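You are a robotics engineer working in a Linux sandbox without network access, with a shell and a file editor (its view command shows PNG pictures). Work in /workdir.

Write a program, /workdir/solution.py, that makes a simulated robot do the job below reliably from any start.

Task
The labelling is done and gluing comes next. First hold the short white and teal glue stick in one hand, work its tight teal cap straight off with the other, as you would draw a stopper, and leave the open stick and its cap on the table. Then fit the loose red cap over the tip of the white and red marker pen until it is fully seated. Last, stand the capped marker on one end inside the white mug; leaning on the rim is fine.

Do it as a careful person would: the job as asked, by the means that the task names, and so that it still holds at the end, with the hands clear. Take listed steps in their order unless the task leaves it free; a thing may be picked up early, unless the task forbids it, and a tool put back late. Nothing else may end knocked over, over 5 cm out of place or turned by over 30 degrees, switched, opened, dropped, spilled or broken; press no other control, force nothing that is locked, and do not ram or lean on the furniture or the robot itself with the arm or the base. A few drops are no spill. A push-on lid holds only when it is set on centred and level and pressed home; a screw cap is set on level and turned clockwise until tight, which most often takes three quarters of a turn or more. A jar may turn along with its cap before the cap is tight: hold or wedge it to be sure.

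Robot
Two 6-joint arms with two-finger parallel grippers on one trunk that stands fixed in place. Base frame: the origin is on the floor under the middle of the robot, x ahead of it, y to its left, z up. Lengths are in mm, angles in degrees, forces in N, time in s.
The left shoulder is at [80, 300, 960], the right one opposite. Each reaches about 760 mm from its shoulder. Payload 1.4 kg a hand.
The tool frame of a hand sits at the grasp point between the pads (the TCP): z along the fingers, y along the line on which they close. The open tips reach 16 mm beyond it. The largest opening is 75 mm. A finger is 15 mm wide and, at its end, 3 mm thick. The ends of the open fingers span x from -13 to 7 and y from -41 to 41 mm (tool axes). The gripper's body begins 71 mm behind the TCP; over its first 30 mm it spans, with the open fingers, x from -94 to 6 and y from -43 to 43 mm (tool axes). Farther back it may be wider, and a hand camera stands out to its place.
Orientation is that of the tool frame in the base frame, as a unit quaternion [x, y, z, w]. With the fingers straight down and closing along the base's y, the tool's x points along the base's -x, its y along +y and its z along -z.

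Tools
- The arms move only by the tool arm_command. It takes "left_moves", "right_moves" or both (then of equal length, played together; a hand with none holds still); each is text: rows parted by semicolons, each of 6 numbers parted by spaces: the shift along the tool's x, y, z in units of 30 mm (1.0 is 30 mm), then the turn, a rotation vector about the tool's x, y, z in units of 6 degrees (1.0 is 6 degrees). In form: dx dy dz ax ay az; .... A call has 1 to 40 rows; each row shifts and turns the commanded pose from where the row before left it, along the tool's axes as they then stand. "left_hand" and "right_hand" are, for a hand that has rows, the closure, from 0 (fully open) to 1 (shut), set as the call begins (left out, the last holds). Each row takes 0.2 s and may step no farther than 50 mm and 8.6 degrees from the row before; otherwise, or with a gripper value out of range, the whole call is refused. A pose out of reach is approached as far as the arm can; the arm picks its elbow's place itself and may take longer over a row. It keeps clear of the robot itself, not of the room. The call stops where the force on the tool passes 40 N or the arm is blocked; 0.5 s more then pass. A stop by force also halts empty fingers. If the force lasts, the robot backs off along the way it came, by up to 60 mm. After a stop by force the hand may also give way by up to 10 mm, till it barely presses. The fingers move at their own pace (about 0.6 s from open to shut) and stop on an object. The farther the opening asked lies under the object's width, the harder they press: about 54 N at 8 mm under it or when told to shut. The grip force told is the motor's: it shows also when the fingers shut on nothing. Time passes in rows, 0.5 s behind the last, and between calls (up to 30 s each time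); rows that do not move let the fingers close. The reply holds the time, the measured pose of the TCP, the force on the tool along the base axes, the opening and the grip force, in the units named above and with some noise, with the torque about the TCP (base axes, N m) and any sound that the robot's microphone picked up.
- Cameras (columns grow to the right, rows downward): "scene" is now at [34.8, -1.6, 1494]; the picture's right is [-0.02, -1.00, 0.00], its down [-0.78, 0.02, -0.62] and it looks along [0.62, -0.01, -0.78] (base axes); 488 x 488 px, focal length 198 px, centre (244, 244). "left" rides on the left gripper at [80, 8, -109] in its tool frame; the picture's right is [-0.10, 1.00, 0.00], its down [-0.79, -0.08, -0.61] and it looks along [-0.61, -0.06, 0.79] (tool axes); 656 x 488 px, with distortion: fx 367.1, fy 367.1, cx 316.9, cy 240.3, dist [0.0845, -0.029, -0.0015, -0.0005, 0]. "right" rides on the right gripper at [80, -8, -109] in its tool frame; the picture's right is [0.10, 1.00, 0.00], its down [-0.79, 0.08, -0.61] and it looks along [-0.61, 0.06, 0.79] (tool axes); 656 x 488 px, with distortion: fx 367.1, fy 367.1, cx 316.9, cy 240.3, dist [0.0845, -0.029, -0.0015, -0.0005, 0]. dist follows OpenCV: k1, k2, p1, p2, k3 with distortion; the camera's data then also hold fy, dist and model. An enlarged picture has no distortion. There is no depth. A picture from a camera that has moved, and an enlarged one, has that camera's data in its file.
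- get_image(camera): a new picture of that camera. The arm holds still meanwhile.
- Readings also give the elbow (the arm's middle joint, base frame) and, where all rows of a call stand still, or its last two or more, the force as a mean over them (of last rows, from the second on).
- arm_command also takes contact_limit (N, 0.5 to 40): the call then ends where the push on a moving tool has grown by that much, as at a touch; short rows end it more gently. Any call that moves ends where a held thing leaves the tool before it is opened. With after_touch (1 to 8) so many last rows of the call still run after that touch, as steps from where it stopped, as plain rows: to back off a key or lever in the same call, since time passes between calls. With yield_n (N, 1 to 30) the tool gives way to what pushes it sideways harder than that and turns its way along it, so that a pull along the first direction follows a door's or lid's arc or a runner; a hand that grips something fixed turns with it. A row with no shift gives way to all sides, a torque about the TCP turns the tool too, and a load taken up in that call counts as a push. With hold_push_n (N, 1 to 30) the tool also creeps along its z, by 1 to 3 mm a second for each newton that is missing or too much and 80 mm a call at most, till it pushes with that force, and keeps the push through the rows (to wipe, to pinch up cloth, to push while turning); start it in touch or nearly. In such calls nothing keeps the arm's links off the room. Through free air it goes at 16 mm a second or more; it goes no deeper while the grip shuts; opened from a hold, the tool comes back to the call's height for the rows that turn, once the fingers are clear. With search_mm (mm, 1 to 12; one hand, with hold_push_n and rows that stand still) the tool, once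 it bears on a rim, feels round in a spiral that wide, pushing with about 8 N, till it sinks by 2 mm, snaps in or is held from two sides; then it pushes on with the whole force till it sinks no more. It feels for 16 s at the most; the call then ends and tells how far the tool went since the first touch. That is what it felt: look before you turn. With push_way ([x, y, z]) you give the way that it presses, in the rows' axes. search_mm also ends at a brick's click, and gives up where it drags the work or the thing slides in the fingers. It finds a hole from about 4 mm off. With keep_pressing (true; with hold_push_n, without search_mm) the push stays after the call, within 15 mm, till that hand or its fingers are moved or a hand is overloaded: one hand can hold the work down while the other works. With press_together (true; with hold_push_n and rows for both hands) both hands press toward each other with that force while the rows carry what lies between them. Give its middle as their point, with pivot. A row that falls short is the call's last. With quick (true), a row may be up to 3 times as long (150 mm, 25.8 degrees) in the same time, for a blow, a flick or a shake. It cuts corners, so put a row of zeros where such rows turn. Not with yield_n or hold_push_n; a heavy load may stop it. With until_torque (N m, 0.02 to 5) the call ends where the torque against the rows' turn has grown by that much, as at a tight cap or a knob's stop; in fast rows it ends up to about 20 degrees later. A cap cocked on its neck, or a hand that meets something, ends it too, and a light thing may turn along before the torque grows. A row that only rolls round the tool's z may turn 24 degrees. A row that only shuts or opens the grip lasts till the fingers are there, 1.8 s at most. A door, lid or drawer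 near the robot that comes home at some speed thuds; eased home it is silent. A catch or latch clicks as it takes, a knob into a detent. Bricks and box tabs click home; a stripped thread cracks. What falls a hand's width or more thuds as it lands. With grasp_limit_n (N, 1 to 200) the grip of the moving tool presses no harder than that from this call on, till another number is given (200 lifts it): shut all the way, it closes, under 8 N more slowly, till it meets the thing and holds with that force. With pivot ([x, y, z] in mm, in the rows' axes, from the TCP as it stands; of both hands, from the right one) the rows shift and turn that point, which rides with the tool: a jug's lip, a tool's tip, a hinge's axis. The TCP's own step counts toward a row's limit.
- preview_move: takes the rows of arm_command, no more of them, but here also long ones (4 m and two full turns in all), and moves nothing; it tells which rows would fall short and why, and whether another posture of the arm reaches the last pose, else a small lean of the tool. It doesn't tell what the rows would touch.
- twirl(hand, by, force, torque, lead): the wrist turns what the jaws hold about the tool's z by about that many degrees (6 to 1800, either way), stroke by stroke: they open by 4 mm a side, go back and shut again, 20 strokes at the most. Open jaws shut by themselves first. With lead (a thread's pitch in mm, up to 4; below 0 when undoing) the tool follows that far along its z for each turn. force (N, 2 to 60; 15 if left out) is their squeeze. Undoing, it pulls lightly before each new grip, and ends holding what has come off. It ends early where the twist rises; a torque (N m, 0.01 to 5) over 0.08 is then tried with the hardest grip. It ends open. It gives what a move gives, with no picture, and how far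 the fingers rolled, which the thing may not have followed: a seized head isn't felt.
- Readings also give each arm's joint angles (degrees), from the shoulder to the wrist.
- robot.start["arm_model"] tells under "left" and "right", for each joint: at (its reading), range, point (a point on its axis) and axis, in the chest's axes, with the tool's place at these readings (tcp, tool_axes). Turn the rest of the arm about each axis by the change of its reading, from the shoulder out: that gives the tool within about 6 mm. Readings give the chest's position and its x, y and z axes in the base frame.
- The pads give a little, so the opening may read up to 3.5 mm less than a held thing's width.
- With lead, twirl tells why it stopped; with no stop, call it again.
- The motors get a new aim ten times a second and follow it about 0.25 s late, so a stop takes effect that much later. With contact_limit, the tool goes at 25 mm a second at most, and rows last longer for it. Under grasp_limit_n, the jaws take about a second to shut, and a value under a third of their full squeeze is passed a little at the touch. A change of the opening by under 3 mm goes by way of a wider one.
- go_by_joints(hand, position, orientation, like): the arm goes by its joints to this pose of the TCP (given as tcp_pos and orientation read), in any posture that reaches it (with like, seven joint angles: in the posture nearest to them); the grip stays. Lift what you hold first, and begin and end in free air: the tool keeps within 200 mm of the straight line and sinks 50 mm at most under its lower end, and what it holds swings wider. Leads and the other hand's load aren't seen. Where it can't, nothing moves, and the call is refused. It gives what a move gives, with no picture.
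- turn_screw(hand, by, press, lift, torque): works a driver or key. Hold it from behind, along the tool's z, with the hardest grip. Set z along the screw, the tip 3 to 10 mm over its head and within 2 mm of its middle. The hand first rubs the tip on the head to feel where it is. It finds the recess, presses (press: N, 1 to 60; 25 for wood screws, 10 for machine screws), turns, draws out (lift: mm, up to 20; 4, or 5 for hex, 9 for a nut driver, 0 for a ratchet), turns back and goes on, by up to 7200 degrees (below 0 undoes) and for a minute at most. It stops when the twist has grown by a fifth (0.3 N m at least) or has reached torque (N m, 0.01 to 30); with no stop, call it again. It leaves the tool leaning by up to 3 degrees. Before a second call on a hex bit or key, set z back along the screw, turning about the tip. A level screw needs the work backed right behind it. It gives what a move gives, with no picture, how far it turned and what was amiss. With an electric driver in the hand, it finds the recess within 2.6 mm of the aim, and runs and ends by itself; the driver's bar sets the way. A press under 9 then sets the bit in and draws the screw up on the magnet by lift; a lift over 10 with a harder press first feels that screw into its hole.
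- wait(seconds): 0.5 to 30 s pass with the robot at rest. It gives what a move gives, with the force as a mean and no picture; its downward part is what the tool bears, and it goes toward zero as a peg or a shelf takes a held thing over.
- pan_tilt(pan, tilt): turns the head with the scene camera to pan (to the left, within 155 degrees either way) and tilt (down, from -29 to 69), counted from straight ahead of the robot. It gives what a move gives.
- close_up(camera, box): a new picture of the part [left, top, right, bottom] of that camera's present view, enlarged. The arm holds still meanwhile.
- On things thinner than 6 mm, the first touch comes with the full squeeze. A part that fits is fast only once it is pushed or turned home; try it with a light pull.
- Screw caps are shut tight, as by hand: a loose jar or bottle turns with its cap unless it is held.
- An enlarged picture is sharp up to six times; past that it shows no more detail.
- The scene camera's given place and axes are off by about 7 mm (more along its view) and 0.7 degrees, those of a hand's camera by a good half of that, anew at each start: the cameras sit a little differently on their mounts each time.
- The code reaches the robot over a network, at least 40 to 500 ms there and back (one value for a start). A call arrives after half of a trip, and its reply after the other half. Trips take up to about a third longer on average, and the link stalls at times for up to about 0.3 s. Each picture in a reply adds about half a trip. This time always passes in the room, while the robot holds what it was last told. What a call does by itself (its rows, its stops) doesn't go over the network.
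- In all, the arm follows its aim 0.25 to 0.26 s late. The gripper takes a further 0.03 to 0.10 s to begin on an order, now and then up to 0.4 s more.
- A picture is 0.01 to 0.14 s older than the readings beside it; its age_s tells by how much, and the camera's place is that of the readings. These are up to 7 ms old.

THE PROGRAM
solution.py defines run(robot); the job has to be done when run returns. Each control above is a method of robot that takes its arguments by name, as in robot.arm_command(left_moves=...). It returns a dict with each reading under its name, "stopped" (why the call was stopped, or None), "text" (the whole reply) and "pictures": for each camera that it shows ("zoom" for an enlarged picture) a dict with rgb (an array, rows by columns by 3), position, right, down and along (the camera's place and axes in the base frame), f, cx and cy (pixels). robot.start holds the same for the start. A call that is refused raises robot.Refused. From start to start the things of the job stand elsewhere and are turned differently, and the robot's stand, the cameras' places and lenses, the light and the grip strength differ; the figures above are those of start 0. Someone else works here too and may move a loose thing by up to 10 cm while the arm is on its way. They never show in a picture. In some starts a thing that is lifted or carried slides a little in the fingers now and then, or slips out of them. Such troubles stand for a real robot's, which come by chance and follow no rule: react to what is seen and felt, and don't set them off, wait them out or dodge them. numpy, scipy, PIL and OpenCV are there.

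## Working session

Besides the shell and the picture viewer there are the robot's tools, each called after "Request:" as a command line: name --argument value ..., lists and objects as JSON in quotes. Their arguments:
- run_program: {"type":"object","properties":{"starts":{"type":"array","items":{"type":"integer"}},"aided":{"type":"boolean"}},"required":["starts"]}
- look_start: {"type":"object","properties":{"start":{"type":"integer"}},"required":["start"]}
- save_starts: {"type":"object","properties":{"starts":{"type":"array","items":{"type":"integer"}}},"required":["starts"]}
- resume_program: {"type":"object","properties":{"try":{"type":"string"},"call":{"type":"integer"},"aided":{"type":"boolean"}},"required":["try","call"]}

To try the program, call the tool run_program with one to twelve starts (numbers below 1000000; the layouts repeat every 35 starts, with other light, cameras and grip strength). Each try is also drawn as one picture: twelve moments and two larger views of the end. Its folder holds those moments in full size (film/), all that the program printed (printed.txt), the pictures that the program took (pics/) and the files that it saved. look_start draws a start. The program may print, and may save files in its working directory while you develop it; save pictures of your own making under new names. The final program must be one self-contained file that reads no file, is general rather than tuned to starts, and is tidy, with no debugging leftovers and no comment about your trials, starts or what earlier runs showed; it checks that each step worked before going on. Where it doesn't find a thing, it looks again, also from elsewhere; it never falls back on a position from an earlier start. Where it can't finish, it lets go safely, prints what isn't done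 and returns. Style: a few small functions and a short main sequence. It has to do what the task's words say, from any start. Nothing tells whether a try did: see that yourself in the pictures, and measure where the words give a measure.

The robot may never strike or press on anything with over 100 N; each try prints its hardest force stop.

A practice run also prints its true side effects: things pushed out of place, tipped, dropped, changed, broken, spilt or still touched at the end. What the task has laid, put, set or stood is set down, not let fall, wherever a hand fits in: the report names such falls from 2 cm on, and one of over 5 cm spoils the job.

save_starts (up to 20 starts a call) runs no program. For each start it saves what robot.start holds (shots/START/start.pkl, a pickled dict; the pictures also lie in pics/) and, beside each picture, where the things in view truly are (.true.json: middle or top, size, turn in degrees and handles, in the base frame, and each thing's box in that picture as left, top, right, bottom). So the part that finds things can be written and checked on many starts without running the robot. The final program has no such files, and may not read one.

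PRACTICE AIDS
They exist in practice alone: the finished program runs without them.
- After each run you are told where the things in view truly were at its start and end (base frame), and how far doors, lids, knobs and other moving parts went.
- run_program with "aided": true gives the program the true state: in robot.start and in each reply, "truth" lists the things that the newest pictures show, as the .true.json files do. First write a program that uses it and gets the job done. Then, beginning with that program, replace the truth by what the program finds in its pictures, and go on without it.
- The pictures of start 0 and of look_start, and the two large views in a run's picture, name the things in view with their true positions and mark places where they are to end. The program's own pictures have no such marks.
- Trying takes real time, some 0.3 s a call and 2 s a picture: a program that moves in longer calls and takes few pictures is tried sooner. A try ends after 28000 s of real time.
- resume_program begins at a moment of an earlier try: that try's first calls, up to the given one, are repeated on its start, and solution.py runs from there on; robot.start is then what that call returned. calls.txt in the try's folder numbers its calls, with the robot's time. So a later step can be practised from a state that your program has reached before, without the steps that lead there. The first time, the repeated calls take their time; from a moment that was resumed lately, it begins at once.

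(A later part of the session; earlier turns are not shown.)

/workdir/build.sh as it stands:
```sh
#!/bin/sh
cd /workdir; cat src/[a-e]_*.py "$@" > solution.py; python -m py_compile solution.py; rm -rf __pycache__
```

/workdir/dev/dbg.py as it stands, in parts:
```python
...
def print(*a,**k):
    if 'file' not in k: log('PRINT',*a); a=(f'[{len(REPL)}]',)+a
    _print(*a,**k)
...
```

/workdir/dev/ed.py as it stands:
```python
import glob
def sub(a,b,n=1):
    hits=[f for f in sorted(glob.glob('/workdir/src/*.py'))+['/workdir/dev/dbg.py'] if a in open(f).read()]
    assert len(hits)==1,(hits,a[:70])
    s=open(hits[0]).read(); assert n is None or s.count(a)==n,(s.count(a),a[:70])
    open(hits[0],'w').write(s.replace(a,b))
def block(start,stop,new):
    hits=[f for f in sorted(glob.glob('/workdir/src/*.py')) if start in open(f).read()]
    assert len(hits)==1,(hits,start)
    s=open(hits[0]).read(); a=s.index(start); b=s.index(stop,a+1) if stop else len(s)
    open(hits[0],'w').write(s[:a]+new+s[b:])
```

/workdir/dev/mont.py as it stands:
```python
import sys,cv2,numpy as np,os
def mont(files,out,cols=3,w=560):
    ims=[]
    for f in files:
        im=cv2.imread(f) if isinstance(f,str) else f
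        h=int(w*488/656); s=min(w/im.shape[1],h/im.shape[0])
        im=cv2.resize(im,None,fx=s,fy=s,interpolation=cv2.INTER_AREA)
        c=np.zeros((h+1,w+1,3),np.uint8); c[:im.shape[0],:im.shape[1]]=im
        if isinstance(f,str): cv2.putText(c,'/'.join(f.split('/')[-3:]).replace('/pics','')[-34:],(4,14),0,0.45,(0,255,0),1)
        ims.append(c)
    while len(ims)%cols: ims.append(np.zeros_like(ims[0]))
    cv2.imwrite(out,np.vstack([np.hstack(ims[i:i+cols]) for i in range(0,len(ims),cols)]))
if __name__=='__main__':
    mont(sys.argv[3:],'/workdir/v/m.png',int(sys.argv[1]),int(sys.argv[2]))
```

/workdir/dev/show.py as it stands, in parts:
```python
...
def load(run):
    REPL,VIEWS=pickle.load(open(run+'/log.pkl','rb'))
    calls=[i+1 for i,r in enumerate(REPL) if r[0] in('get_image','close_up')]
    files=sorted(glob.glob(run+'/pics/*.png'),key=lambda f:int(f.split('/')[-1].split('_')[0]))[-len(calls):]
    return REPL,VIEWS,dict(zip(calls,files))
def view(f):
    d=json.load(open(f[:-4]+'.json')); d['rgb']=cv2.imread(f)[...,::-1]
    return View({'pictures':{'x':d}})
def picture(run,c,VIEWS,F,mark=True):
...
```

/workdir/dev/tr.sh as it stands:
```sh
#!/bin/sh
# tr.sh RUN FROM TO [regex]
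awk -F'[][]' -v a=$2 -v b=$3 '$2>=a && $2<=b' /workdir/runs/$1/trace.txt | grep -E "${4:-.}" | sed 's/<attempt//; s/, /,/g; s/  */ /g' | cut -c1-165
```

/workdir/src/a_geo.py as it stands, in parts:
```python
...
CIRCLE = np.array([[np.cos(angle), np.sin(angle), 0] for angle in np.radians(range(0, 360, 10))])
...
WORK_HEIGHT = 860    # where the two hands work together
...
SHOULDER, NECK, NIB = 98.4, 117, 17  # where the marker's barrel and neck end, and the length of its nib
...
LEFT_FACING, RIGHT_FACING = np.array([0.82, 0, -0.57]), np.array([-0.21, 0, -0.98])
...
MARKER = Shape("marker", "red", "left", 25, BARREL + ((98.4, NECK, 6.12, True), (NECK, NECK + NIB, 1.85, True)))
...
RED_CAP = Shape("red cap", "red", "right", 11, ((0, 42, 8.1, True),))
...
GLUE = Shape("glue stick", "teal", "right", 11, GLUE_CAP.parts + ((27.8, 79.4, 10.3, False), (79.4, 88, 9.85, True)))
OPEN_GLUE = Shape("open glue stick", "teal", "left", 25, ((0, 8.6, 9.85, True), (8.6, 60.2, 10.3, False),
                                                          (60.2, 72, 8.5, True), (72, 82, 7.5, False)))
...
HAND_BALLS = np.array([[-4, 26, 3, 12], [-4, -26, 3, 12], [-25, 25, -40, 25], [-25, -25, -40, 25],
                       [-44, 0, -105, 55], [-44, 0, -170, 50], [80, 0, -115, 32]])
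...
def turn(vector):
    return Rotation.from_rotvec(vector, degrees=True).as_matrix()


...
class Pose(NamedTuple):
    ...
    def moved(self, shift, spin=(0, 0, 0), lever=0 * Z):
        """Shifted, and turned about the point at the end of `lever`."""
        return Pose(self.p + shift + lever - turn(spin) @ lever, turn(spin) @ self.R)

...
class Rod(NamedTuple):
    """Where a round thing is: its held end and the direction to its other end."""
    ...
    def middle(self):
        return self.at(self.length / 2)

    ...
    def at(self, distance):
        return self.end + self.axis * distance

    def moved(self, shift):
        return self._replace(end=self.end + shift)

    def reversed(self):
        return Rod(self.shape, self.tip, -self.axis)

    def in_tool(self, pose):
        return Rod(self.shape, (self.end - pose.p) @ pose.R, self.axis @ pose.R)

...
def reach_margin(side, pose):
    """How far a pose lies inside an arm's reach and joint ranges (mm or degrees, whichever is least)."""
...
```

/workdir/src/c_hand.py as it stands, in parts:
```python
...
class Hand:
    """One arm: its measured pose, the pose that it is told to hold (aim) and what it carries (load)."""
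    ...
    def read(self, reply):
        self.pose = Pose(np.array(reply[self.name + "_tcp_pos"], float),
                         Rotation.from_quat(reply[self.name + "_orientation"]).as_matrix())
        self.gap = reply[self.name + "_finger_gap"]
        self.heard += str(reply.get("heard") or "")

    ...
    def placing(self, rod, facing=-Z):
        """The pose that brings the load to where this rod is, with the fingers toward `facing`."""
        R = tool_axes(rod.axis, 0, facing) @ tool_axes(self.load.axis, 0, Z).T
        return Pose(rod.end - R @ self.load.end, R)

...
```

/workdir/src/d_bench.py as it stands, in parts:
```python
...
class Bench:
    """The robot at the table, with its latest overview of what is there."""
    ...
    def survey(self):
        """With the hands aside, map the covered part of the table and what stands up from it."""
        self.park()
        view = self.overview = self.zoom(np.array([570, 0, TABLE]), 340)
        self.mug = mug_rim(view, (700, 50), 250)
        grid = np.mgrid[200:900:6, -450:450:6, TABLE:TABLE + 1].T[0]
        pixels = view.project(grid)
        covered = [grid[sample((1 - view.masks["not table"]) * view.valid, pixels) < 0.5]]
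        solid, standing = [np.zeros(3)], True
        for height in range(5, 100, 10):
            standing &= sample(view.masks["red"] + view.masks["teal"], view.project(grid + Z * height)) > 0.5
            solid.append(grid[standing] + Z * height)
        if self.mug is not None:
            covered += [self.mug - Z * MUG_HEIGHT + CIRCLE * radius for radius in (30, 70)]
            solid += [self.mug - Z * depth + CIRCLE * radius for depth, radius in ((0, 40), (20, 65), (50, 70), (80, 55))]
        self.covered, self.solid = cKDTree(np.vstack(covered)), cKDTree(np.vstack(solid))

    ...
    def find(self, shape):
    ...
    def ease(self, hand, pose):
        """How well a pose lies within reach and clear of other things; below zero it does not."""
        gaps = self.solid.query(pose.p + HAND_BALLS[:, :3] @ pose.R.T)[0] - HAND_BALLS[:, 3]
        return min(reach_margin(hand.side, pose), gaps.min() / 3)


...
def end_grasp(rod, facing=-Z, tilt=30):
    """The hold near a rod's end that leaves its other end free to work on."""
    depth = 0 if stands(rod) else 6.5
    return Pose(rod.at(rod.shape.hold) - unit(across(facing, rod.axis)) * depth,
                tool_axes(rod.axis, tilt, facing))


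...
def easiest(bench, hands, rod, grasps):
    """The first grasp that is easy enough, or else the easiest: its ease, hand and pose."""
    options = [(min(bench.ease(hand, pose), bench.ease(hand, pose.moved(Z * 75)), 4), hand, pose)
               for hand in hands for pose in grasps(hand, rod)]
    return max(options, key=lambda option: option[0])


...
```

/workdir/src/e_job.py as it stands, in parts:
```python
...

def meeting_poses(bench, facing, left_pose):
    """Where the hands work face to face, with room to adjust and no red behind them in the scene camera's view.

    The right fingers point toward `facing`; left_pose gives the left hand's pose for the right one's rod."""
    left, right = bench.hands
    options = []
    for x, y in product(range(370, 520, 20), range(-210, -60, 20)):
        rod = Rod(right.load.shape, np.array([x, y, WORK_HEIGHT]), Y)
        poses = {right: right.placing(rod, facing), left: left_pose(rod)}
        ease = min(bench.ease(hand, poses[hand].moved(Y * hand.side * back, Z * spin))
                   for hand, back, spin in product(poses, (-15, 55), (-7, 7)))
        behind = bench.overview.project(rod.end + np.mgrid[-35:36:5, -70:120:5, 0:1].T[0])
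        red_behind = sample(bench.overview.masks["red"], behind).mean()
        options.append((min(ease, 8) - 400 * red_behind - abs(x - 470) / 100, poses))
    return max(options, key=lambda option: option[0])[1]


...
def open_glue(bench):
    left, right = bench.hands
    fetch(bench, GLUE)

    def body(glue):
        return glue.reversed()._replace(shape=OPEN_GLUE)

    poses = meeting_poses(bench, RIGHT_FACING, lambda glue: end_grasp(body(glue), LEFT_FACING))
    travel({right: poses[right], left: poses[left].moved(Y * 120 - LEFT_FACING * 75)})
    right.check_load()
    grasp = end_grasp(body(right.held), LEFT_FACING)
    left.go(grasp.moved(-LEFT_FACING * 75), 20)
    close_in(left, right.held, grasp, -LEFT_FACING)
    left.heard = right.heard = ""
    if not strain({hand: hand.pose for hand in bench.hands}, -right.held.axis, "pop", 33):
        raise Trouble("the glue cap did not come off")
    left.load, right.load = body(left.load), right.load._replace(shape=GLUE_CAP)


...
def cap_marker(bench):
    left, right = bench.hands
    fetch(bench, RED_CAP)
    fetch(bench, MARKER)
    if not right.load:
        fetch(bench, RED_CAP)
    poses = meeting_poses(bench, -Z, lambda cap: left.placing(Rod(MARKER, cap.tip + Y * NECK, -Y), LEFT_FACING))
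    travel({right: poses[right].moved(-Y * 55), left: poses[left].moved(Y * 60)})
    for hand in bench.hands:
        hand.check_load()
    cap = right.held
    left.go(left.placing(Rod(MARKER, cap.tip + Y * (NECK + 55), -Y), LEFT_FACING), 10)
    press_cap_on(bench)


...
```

```bash
cd /workdir && cp -r src src_029 && export PYTHONPATH=$PYTHONPATH:dev && cat > /tmp/q.py <<'E'
from show import *
import glob,sys
ims=[]
for run in sorted(glob.glob('runs/'+sys.argv[1]+'_*')):
    REPL,VIEWS,F=load(run); ks=list(F)
    ims.append(picture(run,ks[-2],VIEWS,F,False))
mont(ims,'v/m.png',4,470)
E
python /tmp/q.py 029; for r in runs/029_*; do echo $r misfits $(grep -c MISFIT $r/trace.txt) $(grep MISFIT $r/trace.txt | tail -1 | sed 's/.*gap/gap/') $(tail -1 $r/trace.txt) $(grep EXTRA $r/trace.txt | sed 's/.*EXTRA//' | cut -c1-60| tr -d '\n'); done
```

```text
runs/029_start100 misfits 5 gap -18.6 [250] real 438 s {'heard': 'pop'} {'heard': 'snap'}
runs/029_start101 misfits 11 gap -18.6 [295] real 565 s {'heard': 'pop'} {'heard': 'snap'}
runs/029_start102 misfits 6 gap -18.6 [273] real 502 s {'left hand out of reach, approached as far as the arm can' {'left hand out of reach, approached as far as the arm can' {'left hand out of reach, approached as far as the arm can' {'left hand out of reach, approached as far as the arm can' {'left hand out of reach, approached as far as the arm can' {'heard': 'pop'} {'heard': 'snap'}
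runs/029_start103 misfits 6 gap -18.6 [337] real 671 s {'left hand out of reach, approached as far as the arm can' {'heard': 'pop'} {'heard': 'snap'}
runs/029_start104 misfits 9 gap -18.6 [305] real 538 s {'heard': 'pop'} {'heard': 'snap'}
runs/029_start105 misfits 18 gap -18.6 [354] real 622 s {'heard': 'pop'} {'heard': 'snap'}
runs/029_start106 misfits 8 gap -18.6 [286] real 521 s {'heard': 'pop'} {'heard': 'snap'}
runs/029_start107 misfits 8 gap -18.6 [303] real 617 s {'heard': 'pop'} {'heard': 'snap'}
runs/029_start108 misfits 6 gap -18.6 [282] real 521 s {'heard': 'pop'} {'heard': 'snap'}
runs/029_start109 misfits 6 gap -18.6 [259] real 446 s {'heard': 'pop'} {'heard': 'snap'}
```

View /workdir/v/m.png

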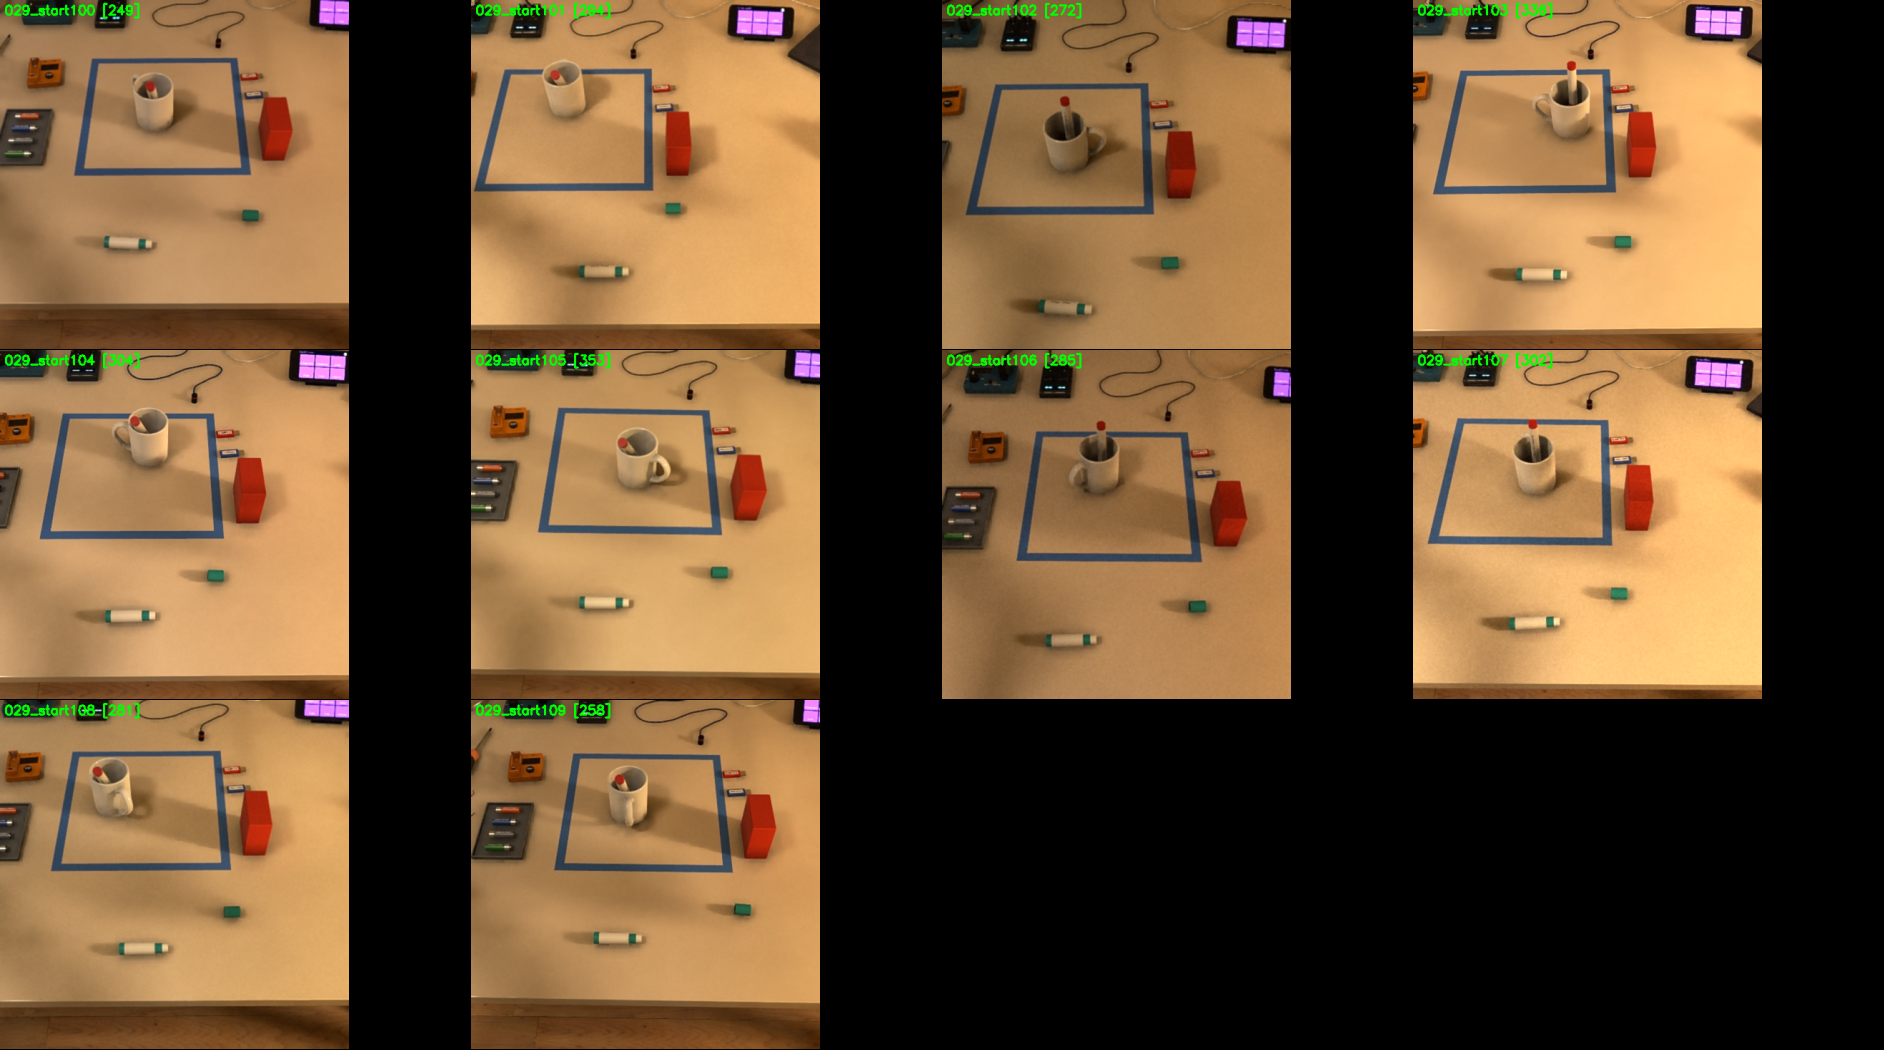

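```bash
cd /workdir && grep -E "MEETING|out of reach" runs/029_start102/trace.txt | head -3 | cut -c1-200; dev/tr.sh 029_start102 38 62 'mv l|LOAD' | cut -c1-150;  grep "out of reach" runs/029_start103/trace.txt | cut -c60-200; dev/tr.sh 029_start105 150 330 'MISFIT|LOAD' | cut -c1-90
```

```text
[38]    MEETING_POSES [array([391.59, -80.62, 866.53]), array([384.66, -27.  , 863.71])]
[47]    EXTRA {'left hand out of reach, approached as far as the arm can': 'row 4 (row 4: joint 6 at its end (1 is at the shoulder); short by 7.0 mm and 2.0 degrees)'}
[49]    EXTRA {'left hand out of reach, approached as far as the arm can': 'row 1 (row 1: joint 6 at its end (1 is at the shoulder); short by 5.0 mm and 2.0 degrees)'}
[38] LOAD right glue stick [-11.53 -0.13 0.45] [ 0.83 -0. 0.55] gap 19.9 held mid [385.96 -48.61 798.77]
[39] mv l travel<open_glue<works at [438.5,389.6,915.7] lead [1.5,0.4,4.3] [-0.1,-0.6,0.3] F [1.6,1.6,-0.7] gap 45.1 marg 33
[40] mv l travel<open_glue<works at [324.5,92.3,908.9] lead [-1.3,0.7,-2.4] [0.1,0.3,-0.1] F [0.8,0.7,2.2] gap 45.1 marg -4
[41] mv l travel<open_glue<works at [324.4,92.3,908.8] lead [-1.2,0.7,-2.3] [0.1,0.3,-0.1] F [-0.3,0.7,2.2] gap 45.1 marg -4
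[43] LOAD right glue stick [-11.63 -0.01 0.69] [ 0.84 -0. 0.55] gap 19.9 held mid [391.25 -46.24 861.79]
[44] mv l open_glue<works at [324.3,-25.9,909.9] lead [0.2,-1.3,-1.9] [0.0,0.3,-0.1] F [-0.7,2.5,-0.2] gap 45.1 marg 0
[47] mv l nudge<settle<close_in at [342.7,-21.7,892.3] lead [7.7,-1.5,-4.4] [-0.9,0.3,1.6] F [-1.2,0.5,0.7] gap 45.1 marg -1
[48] mv l nudge<settle<close_in at [352.3,-20.5,890.2] lead [-2.1,-1.5,-0.3] [-0.6,0.6,0.8] F [-2.1,0.7,2.6] gap 45.1 marg -1
[49] mv l nudge<settle<close_in at [352.4,-20.5,890.2] lead [-4.3,-3.0,-0.7] [-1.2,1.1,1.5] F [-1.9,1.5,2.9] gap 45.1 marg -3
[52] mv l nudge<settle<close_in at [375.5,-20.0,875.9] lead [-1.2,-0.9,-0.6] [-0.1,0.2,0.6] F [-2.7,1.2,3.2] gap 45.1 marg -0
[53] mv l nudge<settle<close_in at [375.6,-20.0,875.9] lead [-2.5,-1.9,-1.1] [-0.1,0.6,1.1] F [-2.6,0.9,2.6] gap 45.1 marg -1
[54] mv l nudge<settle<close_in at [376.0,-20.0,875.9] lead [-1.7,-0.9,-0.5] [-0.1,0.3,0.3] F [-2.1,2.0,0.7] gap 45.1 marg -0
[57] mv l nudge<settle<close_in at [375.8,-20.0,876.0] lead [3.6,-2.6,-5.5] [-0.1,0.6,2.3] F [-1.4,0.1,1.1] gap 45.1 marg -2
[58] mv l nudge<settle<close_in at [379.1,-20.1,874.5] lead [2.0,-1.5,-3.5] [-0.5,0.7,1.2] F [-2.4,1.6,3.1] gap 45.1 marg -1
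[62] LOAD left glue stick [56.37 0.45 31.73] [-0.93 -0. -0.37] gap 19.7 held mid [386.27 -40.4 869.53]
s the arm can': 'row 1 (row 1: joint 6 at its end (1 is at the shoulder); short by 4.0 mm and 2.0 degrees)'}
[159] LOAD left marker [-25.06 0.09 -5.87] [ 0.86 -0.01 0.52] gap 15.7 held mid [421.27 2.
[162] LOAD left marker [-25.24 0.08 -5.59] [ 0.86 -0.01 0.51] gap 15.7 held mid [418.88 4.
[167] LOAD left marker [-25.24 -0.03 -5.55] [ 0.86 -0. 0.51] gap 15.7 held mid [450.55 22.
[167] LOAD right red cap [-7.36 0. -8.17] [0.66 0.01 0.75] gap 16.0 held mid [ 451.14 -166
[171] MISFIT off [-9.08 0.19 16.22] spin [-1.69 -0.01 -1.73] gap 59.4
[180] MISFIT off [-0.21 -0.07 -1.29] spin [ 1.09 -0.14 -6.27] gap 24.9
[187] MISFIT off [-1.92 -0.19 0.33] spin [-1.22 -0.32 -8.21] gap 1.9
[191] MISFIT off [ 3.05 -0.12 1.7 ] spin [ 3.77 -0.06 4.71] gap -1.1
[209] MISFIT off [-1.97 -0.36 1.87] spin [-3.73 -0.27 -8.45] gap -2.1
[216] MISFIT off [-2.82 -0.32 0.81] spin [ 0.34 -0.16 -7.5 ] gap -1.6
[221] MISFIT off [-2.66 -0.31 0.59] spin [-0.93 -0.33 -7.89] gap -0.6
[226] MISFIT off [-2.52 -0.27 0.59] spin [ 2.71 -0.08 -7.62] gap 1.4
[230] MISFIT off [-0.39 0.09 1.11] spin [3.7 0.05 2.5 ] gap -0.1
[240] MISFIT off [-0.18 -0.03 0.03] spin [-2.11 -0.2 -7.47] gap -3.1
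[256] MISFIT off [-2.93 -0.26 2.31] spin [-0.01 -0.2 -6.19] gap 0.9
[263] MISFIT off [-3.17 -0.37 -0.08] spin [ 0.31 -0.2 -6.69] gap -0.1
[269] MISFIT off [-2.77 -0.3 0.31] spin [ 1.77 -0.04 -6.69] gap -1.6
[276] MISFIT off [-2.87 -0.34 -0.53] spin [-1.35 -0.25 -7.62] gap 1.4
[294] MISFIT off [-2.07 -0.12 2.8 ] spin [-1.36 -0.38 -6.89] gap 1.9
[299] MISFIT off [-2.58 -0.29 -0.21] spin [ 1.07 -0.26 -6.65] gap 0.9
[303] MISFIT off [0. 0. 0.] spin [ 0. -0. 0.] gap -18.6
[315] MISFIT off [0. 0. 0.] spin [ 0. -0. 0.] gap -18.6
[323] LOAD left capped marker [-25.22 -0.08 -5.62] [ 0.86 -0. 0.52] gap 15.7 held mid [443
[327] LOAD left capped marker [-25.42 -0.26 -5.34] [ 0.86 -0. 0.51] gap 15.7 held mid [688
```

```bash
cd /workdir && cat dev/p1.py | head -40; ls shots | wc -l; python - <<'E'
import pickle
s=pickle.load(open('/workdir/shots/0/start.pkl','rb'))
m=s['arm_model']['left']
print([j['range'] for j in m['joints']] if 'joints' in m else m.keys())
E
```

```text
import pickle,json,time,glob
for f in sorted(glob.glob('src/*.py')): exec(open(f).read())
np.set_printoptions(precision=1,suppress=True,linewidth=200)
I=lambda v:np.round(v).astype(int).tolist()
yaw=lambda a:int(round(np.degrees(np.arctan2(a[1],a[0]))))
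for s in (0,2,3,7,9,11,12,13,16,24,29,31):
    LOG,P=pickle.load(open(f'runs/008_start{s}/log.pkl','rb'))
    b=Bench.__new__(Bench); b.park=lambda:0; b.zoom=lambda *a:View({'pictures':{0:P[1][1]}}); b.homes={}
    L,R=Hand.__new__(Hand),Hand.__new__(Hand); L.side,R.side=1,-1; b.hands=b.left,b.right=L,R
    out=[s]; t=time.time()
    for h,sh in ((R,GLUE),(R,RED_CAP),(L,MARKER)):
        rod=b.find(sh); e,_,g=easiest(b,[h],rod,working_grasps); h.load=rod.in_tool(g); out+=['|','%.0f'%e]
        if sh is GLUE:
            p=meeting_poses(b,FACING[-1],lambda g:end_grasp(Rod(OPEN_GLUE,g.at(88),-g.axis),FACING[1])); out+=[I(p[R].p[:2]),[round(b.ease(h,q)) for h,q in p.items()],round(b.ease(L,p[L].moved(-FACING[1]*75)))]
            t1=time.time()
            for k,q in((R,GLUE_CAP),(L,OPEN_GLUE)):
                k.load=Rod(q,0*Z,Y).in_tool(end_grasp(Rod(q,0*Z,Y))); r=k.load.in_base(free_place(b,k)); out+=[I((r.middle-rod.middle)[:2]),yaw(r.axis)]
            t1=time.time()-t1
    p=meeting_poses(b,-Z,lambda cap: L.placing(Rod(MARKER, cap.at(cap.length + NECK), -Y), FACING[1])); out+=[I(p[R].p[:2]),[round(b.ease(h,q)) for h,q in p.items()]]
    out+=['m',I(rod.middle[:2]),'%.0f %.0f'%(time.time()-t,t1)]
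    print(*out)
37
dict_keys(['at', 'range', 'point', 'axis', 'slides', 'tcp', 'tool_axes'])
```

```bash
cd /workdir && export PYTHONPATH=$PYTHONPATH:dev && cat > dev/p2.py <<'E'
"""offline planning on the first overview of each run"""
import pickle,json,time,glob,sys
from show import load,view as _view
for f in sorted(glob.glob('src/*.py')): exec(open(f).read())
I=lambda v:np.round(v).astype(int).tolist()
seen=set()
for run in sorted(glob.glob('runs/02[1239]_*')+glob.glob('runs/03*')):
    REPL,VIEWS,F=load(run); ks=[k for k in F if REPL[k-1][0]=='close_up']
    key=tuple((np.round((VIEWS[0][4][:2]+[20,35])/50)).astype(int))
    if key in seen or len(REPL)<200: continue
    seen.add(key); v=_view(F[ks[0]])
    b=Bench.__new__(Bench); b.park=lambda:0; b.zoom=lambda *a:v; b.homes={}
    L,R=Hand.__new__(Hand),Hand.__new__(Hand); L.side,R.side=1,-1; b.hands=b.left,b.right=L,R; L.load=None
    rod=b.find(GLUE); e,_,g=easiest(b,[R],rod,working_grasps); R.load=rod.in_tool(g); out=[run[5:],I(rod.middle[:2]),round(e)]
    for w in (1,0):
        v.masks['red']*=w
        p=meeting_poses(b,RIGHT_FACING,lambda g:end_grasp(Rod(OPEN_GLUE,g.at(88),-g.axis),LEFT_FACING))
        out+=['|',I(p[R].p[:2]),[round(b.ease(h,q)) for h,q in p.items()],round(b.ease(L,p[L].moved(-LEFT_FACING*75))),round(b.ease(L,p[L].moved(Y*120-LEFT_FACING*75)))]
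    print(*out)
E
python dev/p2.py; python -c "
import pickle;print(pickle.load(open('/workdir/shots/0/start.pkl','rb'))['arm_model']['left']['range'])"
```

```text
021_start0 [430, -152] 4 | [451, -139] [19, 5] 1 10 | [491, -79] [14, 10] 7 17
021_start24 [387, -43] 4 | [411, -79] [11, 6] 2 0 | [491, -79] [1, 10] 7 17
021_start7 [538, -90] 4 | [471, -99] [16, 8] 5 14 | [491, -79] [14, 10] 7 17
021_start9 [478, 7] 4 | [471, -79] [13, 9] 6 12 | [491, -79] [14, 10] 7 17
022_start11 [385, -101] 4 | [411, -99] [14, 5] 1 2 | [471, -79] [8, 9] 6 12
022_start29 [473, -188] 4 | [471, -179] [12, 4] 1 8 | [491, -79] [14, 10] 7 17
029_start100 [472, -139] 4 | [471, -119] [17, 7] 4 13 | [491, -79] [14, 10] 7 17
029_start101 [438, -2] 4 | [451, -79] [12, 8] 5 8 | [491, -79] [14, 10] 7 17
029_start103 [431, -42] 4 | [451, -79] [12, 8] 5 8 | [491, -79] [12, 10] 7 17
029_start104 [437, -83] 4 | [451, -79] [12, 8] 5 8 | [491, -79] [14, 10] 7 17
029_start106 [388, -145] 4 | [491, -59] [11, 6] 9 16 | [491, -79] [12, 7] 7 17
029_start108 [480, -98] 4 | [491, -79] [14, 10] 7 17 | [491, -79] [14, 10] 7 17
[[-148.0, 173.0], [-88.0, 118.0], [0.0, 0.0], [2.0, 175.0], [-88.0, 88.0], [2.0, 178.0], [-118.0, 118.0]]
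```

```bash
cd /workdir && export PYTHONPATH=$PYTHONPATH:dev && cat > dev/p2.py <<'E'
"""offline planning on the first overview of each run"""
import pickle,json,time,glob,sys
from show import load,view as _view
for f in sorted(glob.glob(sys.argv[1]+'/*.py')): exec(open(f).read())
I=lambda v:np.round(v).astype(int).tolist()
seen=set()
for run in sorted(glob.glob('runs/02[1239]_*')+glob.glob('runs/03*')):
    REPL,VIEWS,F=load(run); ks=[k for k in F if REPL[k-1][0]=='close_up']
    key=tuple((np.round((VIEWS[0][4][:2]+[20,35])/50)).astype(int))
    if key in seen or len(REPL)<200: continue
    seen.add(key); v=_view(F[ks[0]])
    b=Bench.__new__(Bench); b.park=lambda:0; b.zoom=lambda *a:v; b.homes={}
    L,R=Hand.__new__(Hand),Hand.__new__(Hand); L.side,R.side=1,-1; b.hands=b.left,b.right=L,R; L.load=None
    rod=b.find(GLUE); e,_,g=easiest(b,[R],rod,working_grasps); R.load=rod.in_tool(g); out=[run[14:],I(rod.middle[:2])]
    gap=lambda q:round((b.solid.query(q.p + HAND_BALLS[:, :3] @ q.R.T)[0] - HAND_BALLS[:, 3]).min())
    p=meeting_poses(b,RIGHT_FACING,lambda g:end_grasp(Rod(OPEN_GLUE,g.at(88),-g.axis),LEFT_FACING))
    out+=['|',I(p[R].p),[round(reach_margin(h.side,q)) for h,q in p.items()],'gap',gap(p[R]),'pre',round(b.ease(L,p[L].moved(-LEFT_FACING*75))),round(b.ease(L,p[L].moved(Y*120-LEFT_FACING*75)))]
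    for h,sh in ((R,RED_CAP),(L,MARKER)):
        rod=b.find(sh); e,_,g=easiest(b,[h],rod,working_grasps); h.load=rod.in_tool(g); out+=['|','%.0f'%e]
    p=meeting_poses(b,-Z,lambda cap: L.placing(Rod(MARKER, cap.tip+Y*NECK, -Y), LEFT_FACING)); out+=[I(p[R].p),[round(reach_margin(h.side,q)) for h,q in p.items()],'gap',gap(p[R])]
    print(*out)
E
python dev/p2.py src; cat > /tmp/e.py <<'E'
from ed import *
sub('''    """Where the hands work face to face, with room to adjust and no red behind them in the scene camera's view.
''','''    """Where the hands work face to face, with room to adjust and, for the scene camera, no red behind the red cap.
''')
sub('''    for x, y in product(range(370, 520, 20), range(-210, -60, 20)):
        rod = Rod(right.load.shape, np.array([x, y, WORK_HEIGHT]), Y)''','''    for x, y, up in product(range(370, 520, 20), range(-210, -60, 20), (0, 20)):
        rod = Rod(right.load.shape, np.array([x, y, WORK_HEIGHT + up]), Y)''')
sub('''behind).mean()
        options.append((min(ease, 8) - 400 * red_behind - abs(x - 470) / 100, poses))''','''behind).mean() * (rod.shape is RED_CAP)
        options.append((min(ease, 8) - 400 * red_behind - abs(x - 470) / 100 - up / 10, poses))''')
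E
python /tmp/e.py; echo; python dev/p2.py src
```

```text
0 [430, -152] | [451, -139, 866] [19, 5] gap 69 pre 1 10 | 4 | 4 [450, -139, 860] [26, 9] gap 58
24 [387, -43] | [411, -79, 866] [11, 6] gap 67 pre 2 0 | 4 | 4 [410, -119, 860] [20, 9] gap 67
7 [538, -90] | [471, -99, 866] [16, 8] gap 139 pre 5 14 | -3 | 4 [510, -119, 860] [23, 13] gap 58
9 [478, 7] | [471, -79, 866] [13, 9] gap 101 pre 6 12 | -8 | 4 [470, -119, 860] [22, 11] gap 105
11 [385, -101] | [411, -99, 866] [14, 5] gap 67 pre 1 2 | 4 | 4 [410, -119, 860] [20, 9] gap 59
29 [473, -188] | [471, -179, 866] [12, 4] gap 84 pre 1 8 | 4 | 4 [470, -179, 860] [33, 15] gap 71
100 [472, -139] | [471, -119, 866] [17, 7] gap 91 pre 4 13 | 4 | 4 [470, -119, 860] [21, 11] gap 71
101 [438, -2] | [451, -79, 866] [12, 8] gap 83 pre 5 8 | 4 | 4 [450, -119, 860] [21, 11] gap 93
103 [431, -42] | [451, -79, 866] [12, 8] gap 69 pre 5 8 | 4 | 4 [450, -119, 860] [21, 11] gap 76
104 [437, -83] | [451, -79, 866] [12, 8] gap 80 pre 5 8 | 4 | 4 [450, -119, 860] [22, 11] gap 59
106 [388, -145] | [491, -59, 866] [11, 11] gap 43 pre 9 16 | 4 | 4 [410, -139, 860] [25, 14] gap 58
108 [480, -98] | [491, -79, 866] [14, 10] gap 83 pre 7 17 | 4 | 4 [490, -119, 860] [22, 12] gap 69

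0 [430, -152] | [491, -79, 866] [14, 10] gap 55 pre 7 17 | 4 | 4 [450, -139, 860] [26, 9] gap 58
24 [387, -43] | [491, -79, 866] [14, 10] gap 2 pre 7 17 | 4 | 4 [410, -119, 860] [20, 9] gap 67
7 [538, -90] | [491, -79, 866] [14, 10] gap 120 pre 7 17 | -3 | 4 [510, -119, 860] [23, 13] gap 58
9 [478, 7] | [491, -79, 866] [14, 10] gap 82 pre 7 17 | -8 | 4 [470, -119, 860] [22, 11] gap 105
11 [385, -101] | [471, -79, 866] [13, 9] gap 23 pre 6 12 | 4 | 4 [410, -119, 860] [20, 9] gap 59
29 [473, -188] | [491, -79, 866] [14, 10] gap 49 pre 7 17 | 4 | 4 [470, -179, 860] [33, 15] gap 71
100 [472, -139] | [491, -79, 866] [14, 10] gap 81 pre 7 17 | 4 | 4 [470, -119, 860] [21, 11] gap 71
101 [438, -2] | [491, -79, 866] [14, 10] gap 45 pre 7 17 | 4 | 4 [450, -119, 860] [21, 11] gap 93
103 [431, -42] | [491, -79, 866] [14, 10] gap 35 pre 7 17 | 4 | 4 [450, -119, 860] [21, 11] gap 76
104 [437, -83] | [491, -79, 866] [14, 10] gap 44 pre 7 17 | 4 | 4 [450, -119, 860] [22, 11] gap 59
106 [388, -145] | [491, -79, 866] [14, 10] gap 37 pre 7 17 | 4 | 4 [410, -139, 860] [25, 14] gap 58
108 [480, -98] | [491, -79, 866] [14, 10] gap 83 pre 7 17 | 4 | 4 [490, -119, 860] [22, 12] gap 69
```

```bash
cd /workdir && export PYTHONPATH=$PYTHONPATH:dev && cp src_029/e_job.py src/e_job.py && cat > /tmp/p.py <<'E'
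import glob
for f in sorted(glob.glob('src/*.py')): exec(open(f).read())
for p in ((390,-90),(410,-90),(450,-150),(470,-190),(490,-90)):
    out=[p]
    for yaw,el in ((0,0),(-8,0),(8,0),(0,8),(0,-8)):
        ax=turn(Z*yaw)@turn(X*el)@Y; g=Rod(GLUE,np.array([*p,860.]),ax)
        r=end_grasp(g,RIGHT_FACING); l=end_grasp(g.reversed()._replace(shape=OPEN_GLUE),LEFT_FACING)
        out+=['|',yaw,el,[round(reach_margin(s,q)) for s,q in((-1,r),(1,l),(1,l.moved(-LEFT_FACING*75)),(1,l.moved(Y*120-LEFT_FACING*75)))]]
    print(*out)
E
python /tmp/p.py
```

```text
(390, -90) | 0 0 [10, 5, 1, -4] | -8 0 [0, 12, 8, 1] | 8 0 [19, -2, -8, -6] | 0 8 [13, 9, 4, 2] | 0 -8 [6, 1, -3, -8]
(410, -90) | 0 0 [11, 6, 2, 0] | -8 0 [1, 13, 9, 5] | 8 0 [20, -1, -6, -3] | 0 8 [14, 11, 6, 5] | 0 -8 [7, 2, -2, -3]
(450, -150) | 0 0 [19, 5, 1, 10] | -8 0 [13, 11, 8, 16] | 8 0 [12, -2, -6, 3] | 0 8 [20, 9, 5, 14] | 0 -8 [17, 0, -3, 5]
(470, -190) | 0 0 [12, 4, 1, 8] | -8 0 [19, 10, 7, 14] | 8 0 [5, -3, -7, 1] | 0 8 [12, 8, 4, 12] | 0 -8 [12, -1, -3, 3]
(490, -90) | 0 0 [14, 10, 7, 17] | -8 0 [4, 16, 13, 23] | 8 0 [5, 4, 1, 11] | 0 8 [17, 15, 12, 21] | 0 -8 [11, 5, 2, 11]
```

```bash
cd /workdir && export PYTHONPATH=$PYTHONPATH:dev && cat > /tmp/e.py <<'E'
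from ed import *
sub('def meeting_poses(bench, facing, left_pose):','def meeting_poses(bench, axis, facing, left_pose):')
sub('''    The right fingers point toward `facing`; left_pose gives the left hand's pose for the right one's rod."""''',
'''    The right hand holds its rod along `axis` with the fingers toward `facing`; left_pose(rod) places the left one."""''')
sub('np.array([x, y, WORK_HEIGHT]), Y)','np.array([x, y, WORK_HEIGHT]), axis)')
sub('meeting_poses(bench, RIGHT_FACING, lambda','meeting_poses(bench, turn(X * 8) @ Y, RIGHT_FACING, lambda')
sub('meeting_poses(bench, -Z, lambda','meeting_poses(bench, Y, -Z, lambda')
sub('''            solid += [self.mug - Z * depth + CIRCLE * radius for depth, radius in ((0, 40), (20, 65), (50, 70), (80, 55))]''',
'''            solid += [self.mug - Z * depth + CIRCLE * radius
                      for depth, radius in ((0, 40), (20, 65), (50, 70), (80, 55))]''')
E
python /tmp/e.py; sed -i 's/meeting_poses(b,RIGHT/meeting_poses(b,turn(X*8)@Y,RIGHT/; s/meeting_poses(b,-Z/meeting_poses(b,Y,-Z/' dev/p2.py; python dev/p2.py src | cut -c1-70; ./build.sh dev/dbg.py; awk 'length>120' src/*.py
```

```text
0 [430, -152] | [451, -140, 868] [20, 9] gap 67 pre 5 14 | 4 | 4 [450,
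24 [387, -43] | [411, -100, 868] [18, 9] gap 70 pre 4 7 | 4 | 4 [410, 
7 [538, -90] | [471, -100, 868] [20, 13] gap 139 pre 9 18 | -3 | 4 [51
9 [478, 7] | [471, -100, 868] [20, 13] gap 106 pre 9 18 | -8 | 4 [470,
11 [385, -101] | [411, -100, 868] [18, 9] gap 65 pre 4 7 | 4 | 4 [410,
29 [473, -188] | [451, -160, 868] [18, 8] gap 103 pre 4 13 | 4 | 4 [47
100 [472, -139] | [471, -120, 868] [19, 12] gap 89 pre 8 18 | 4 | 4 [4
101 [438, -2] | [451, -100, 868] [19, 12] gap 88 pre 8 14 | 4 | 4 [450
103 [431, -42] | [451, -100, 868] [19, 12] gap 71 pre 8 14 | 4 | 4 [45
104 [437, -83] | [451, -100, 868] [19, 12] gap 78 pre 8 14 | 4 | 4 [45
106 [388, -145] | [491, -60, 868] [14, 17] gap 28 pre 14 19 | 4 | 4 [4
108 [480, -98] | [471, -100, 868] [20, 13] gap 99 pre 9 18 | 4 | 4 [49
```

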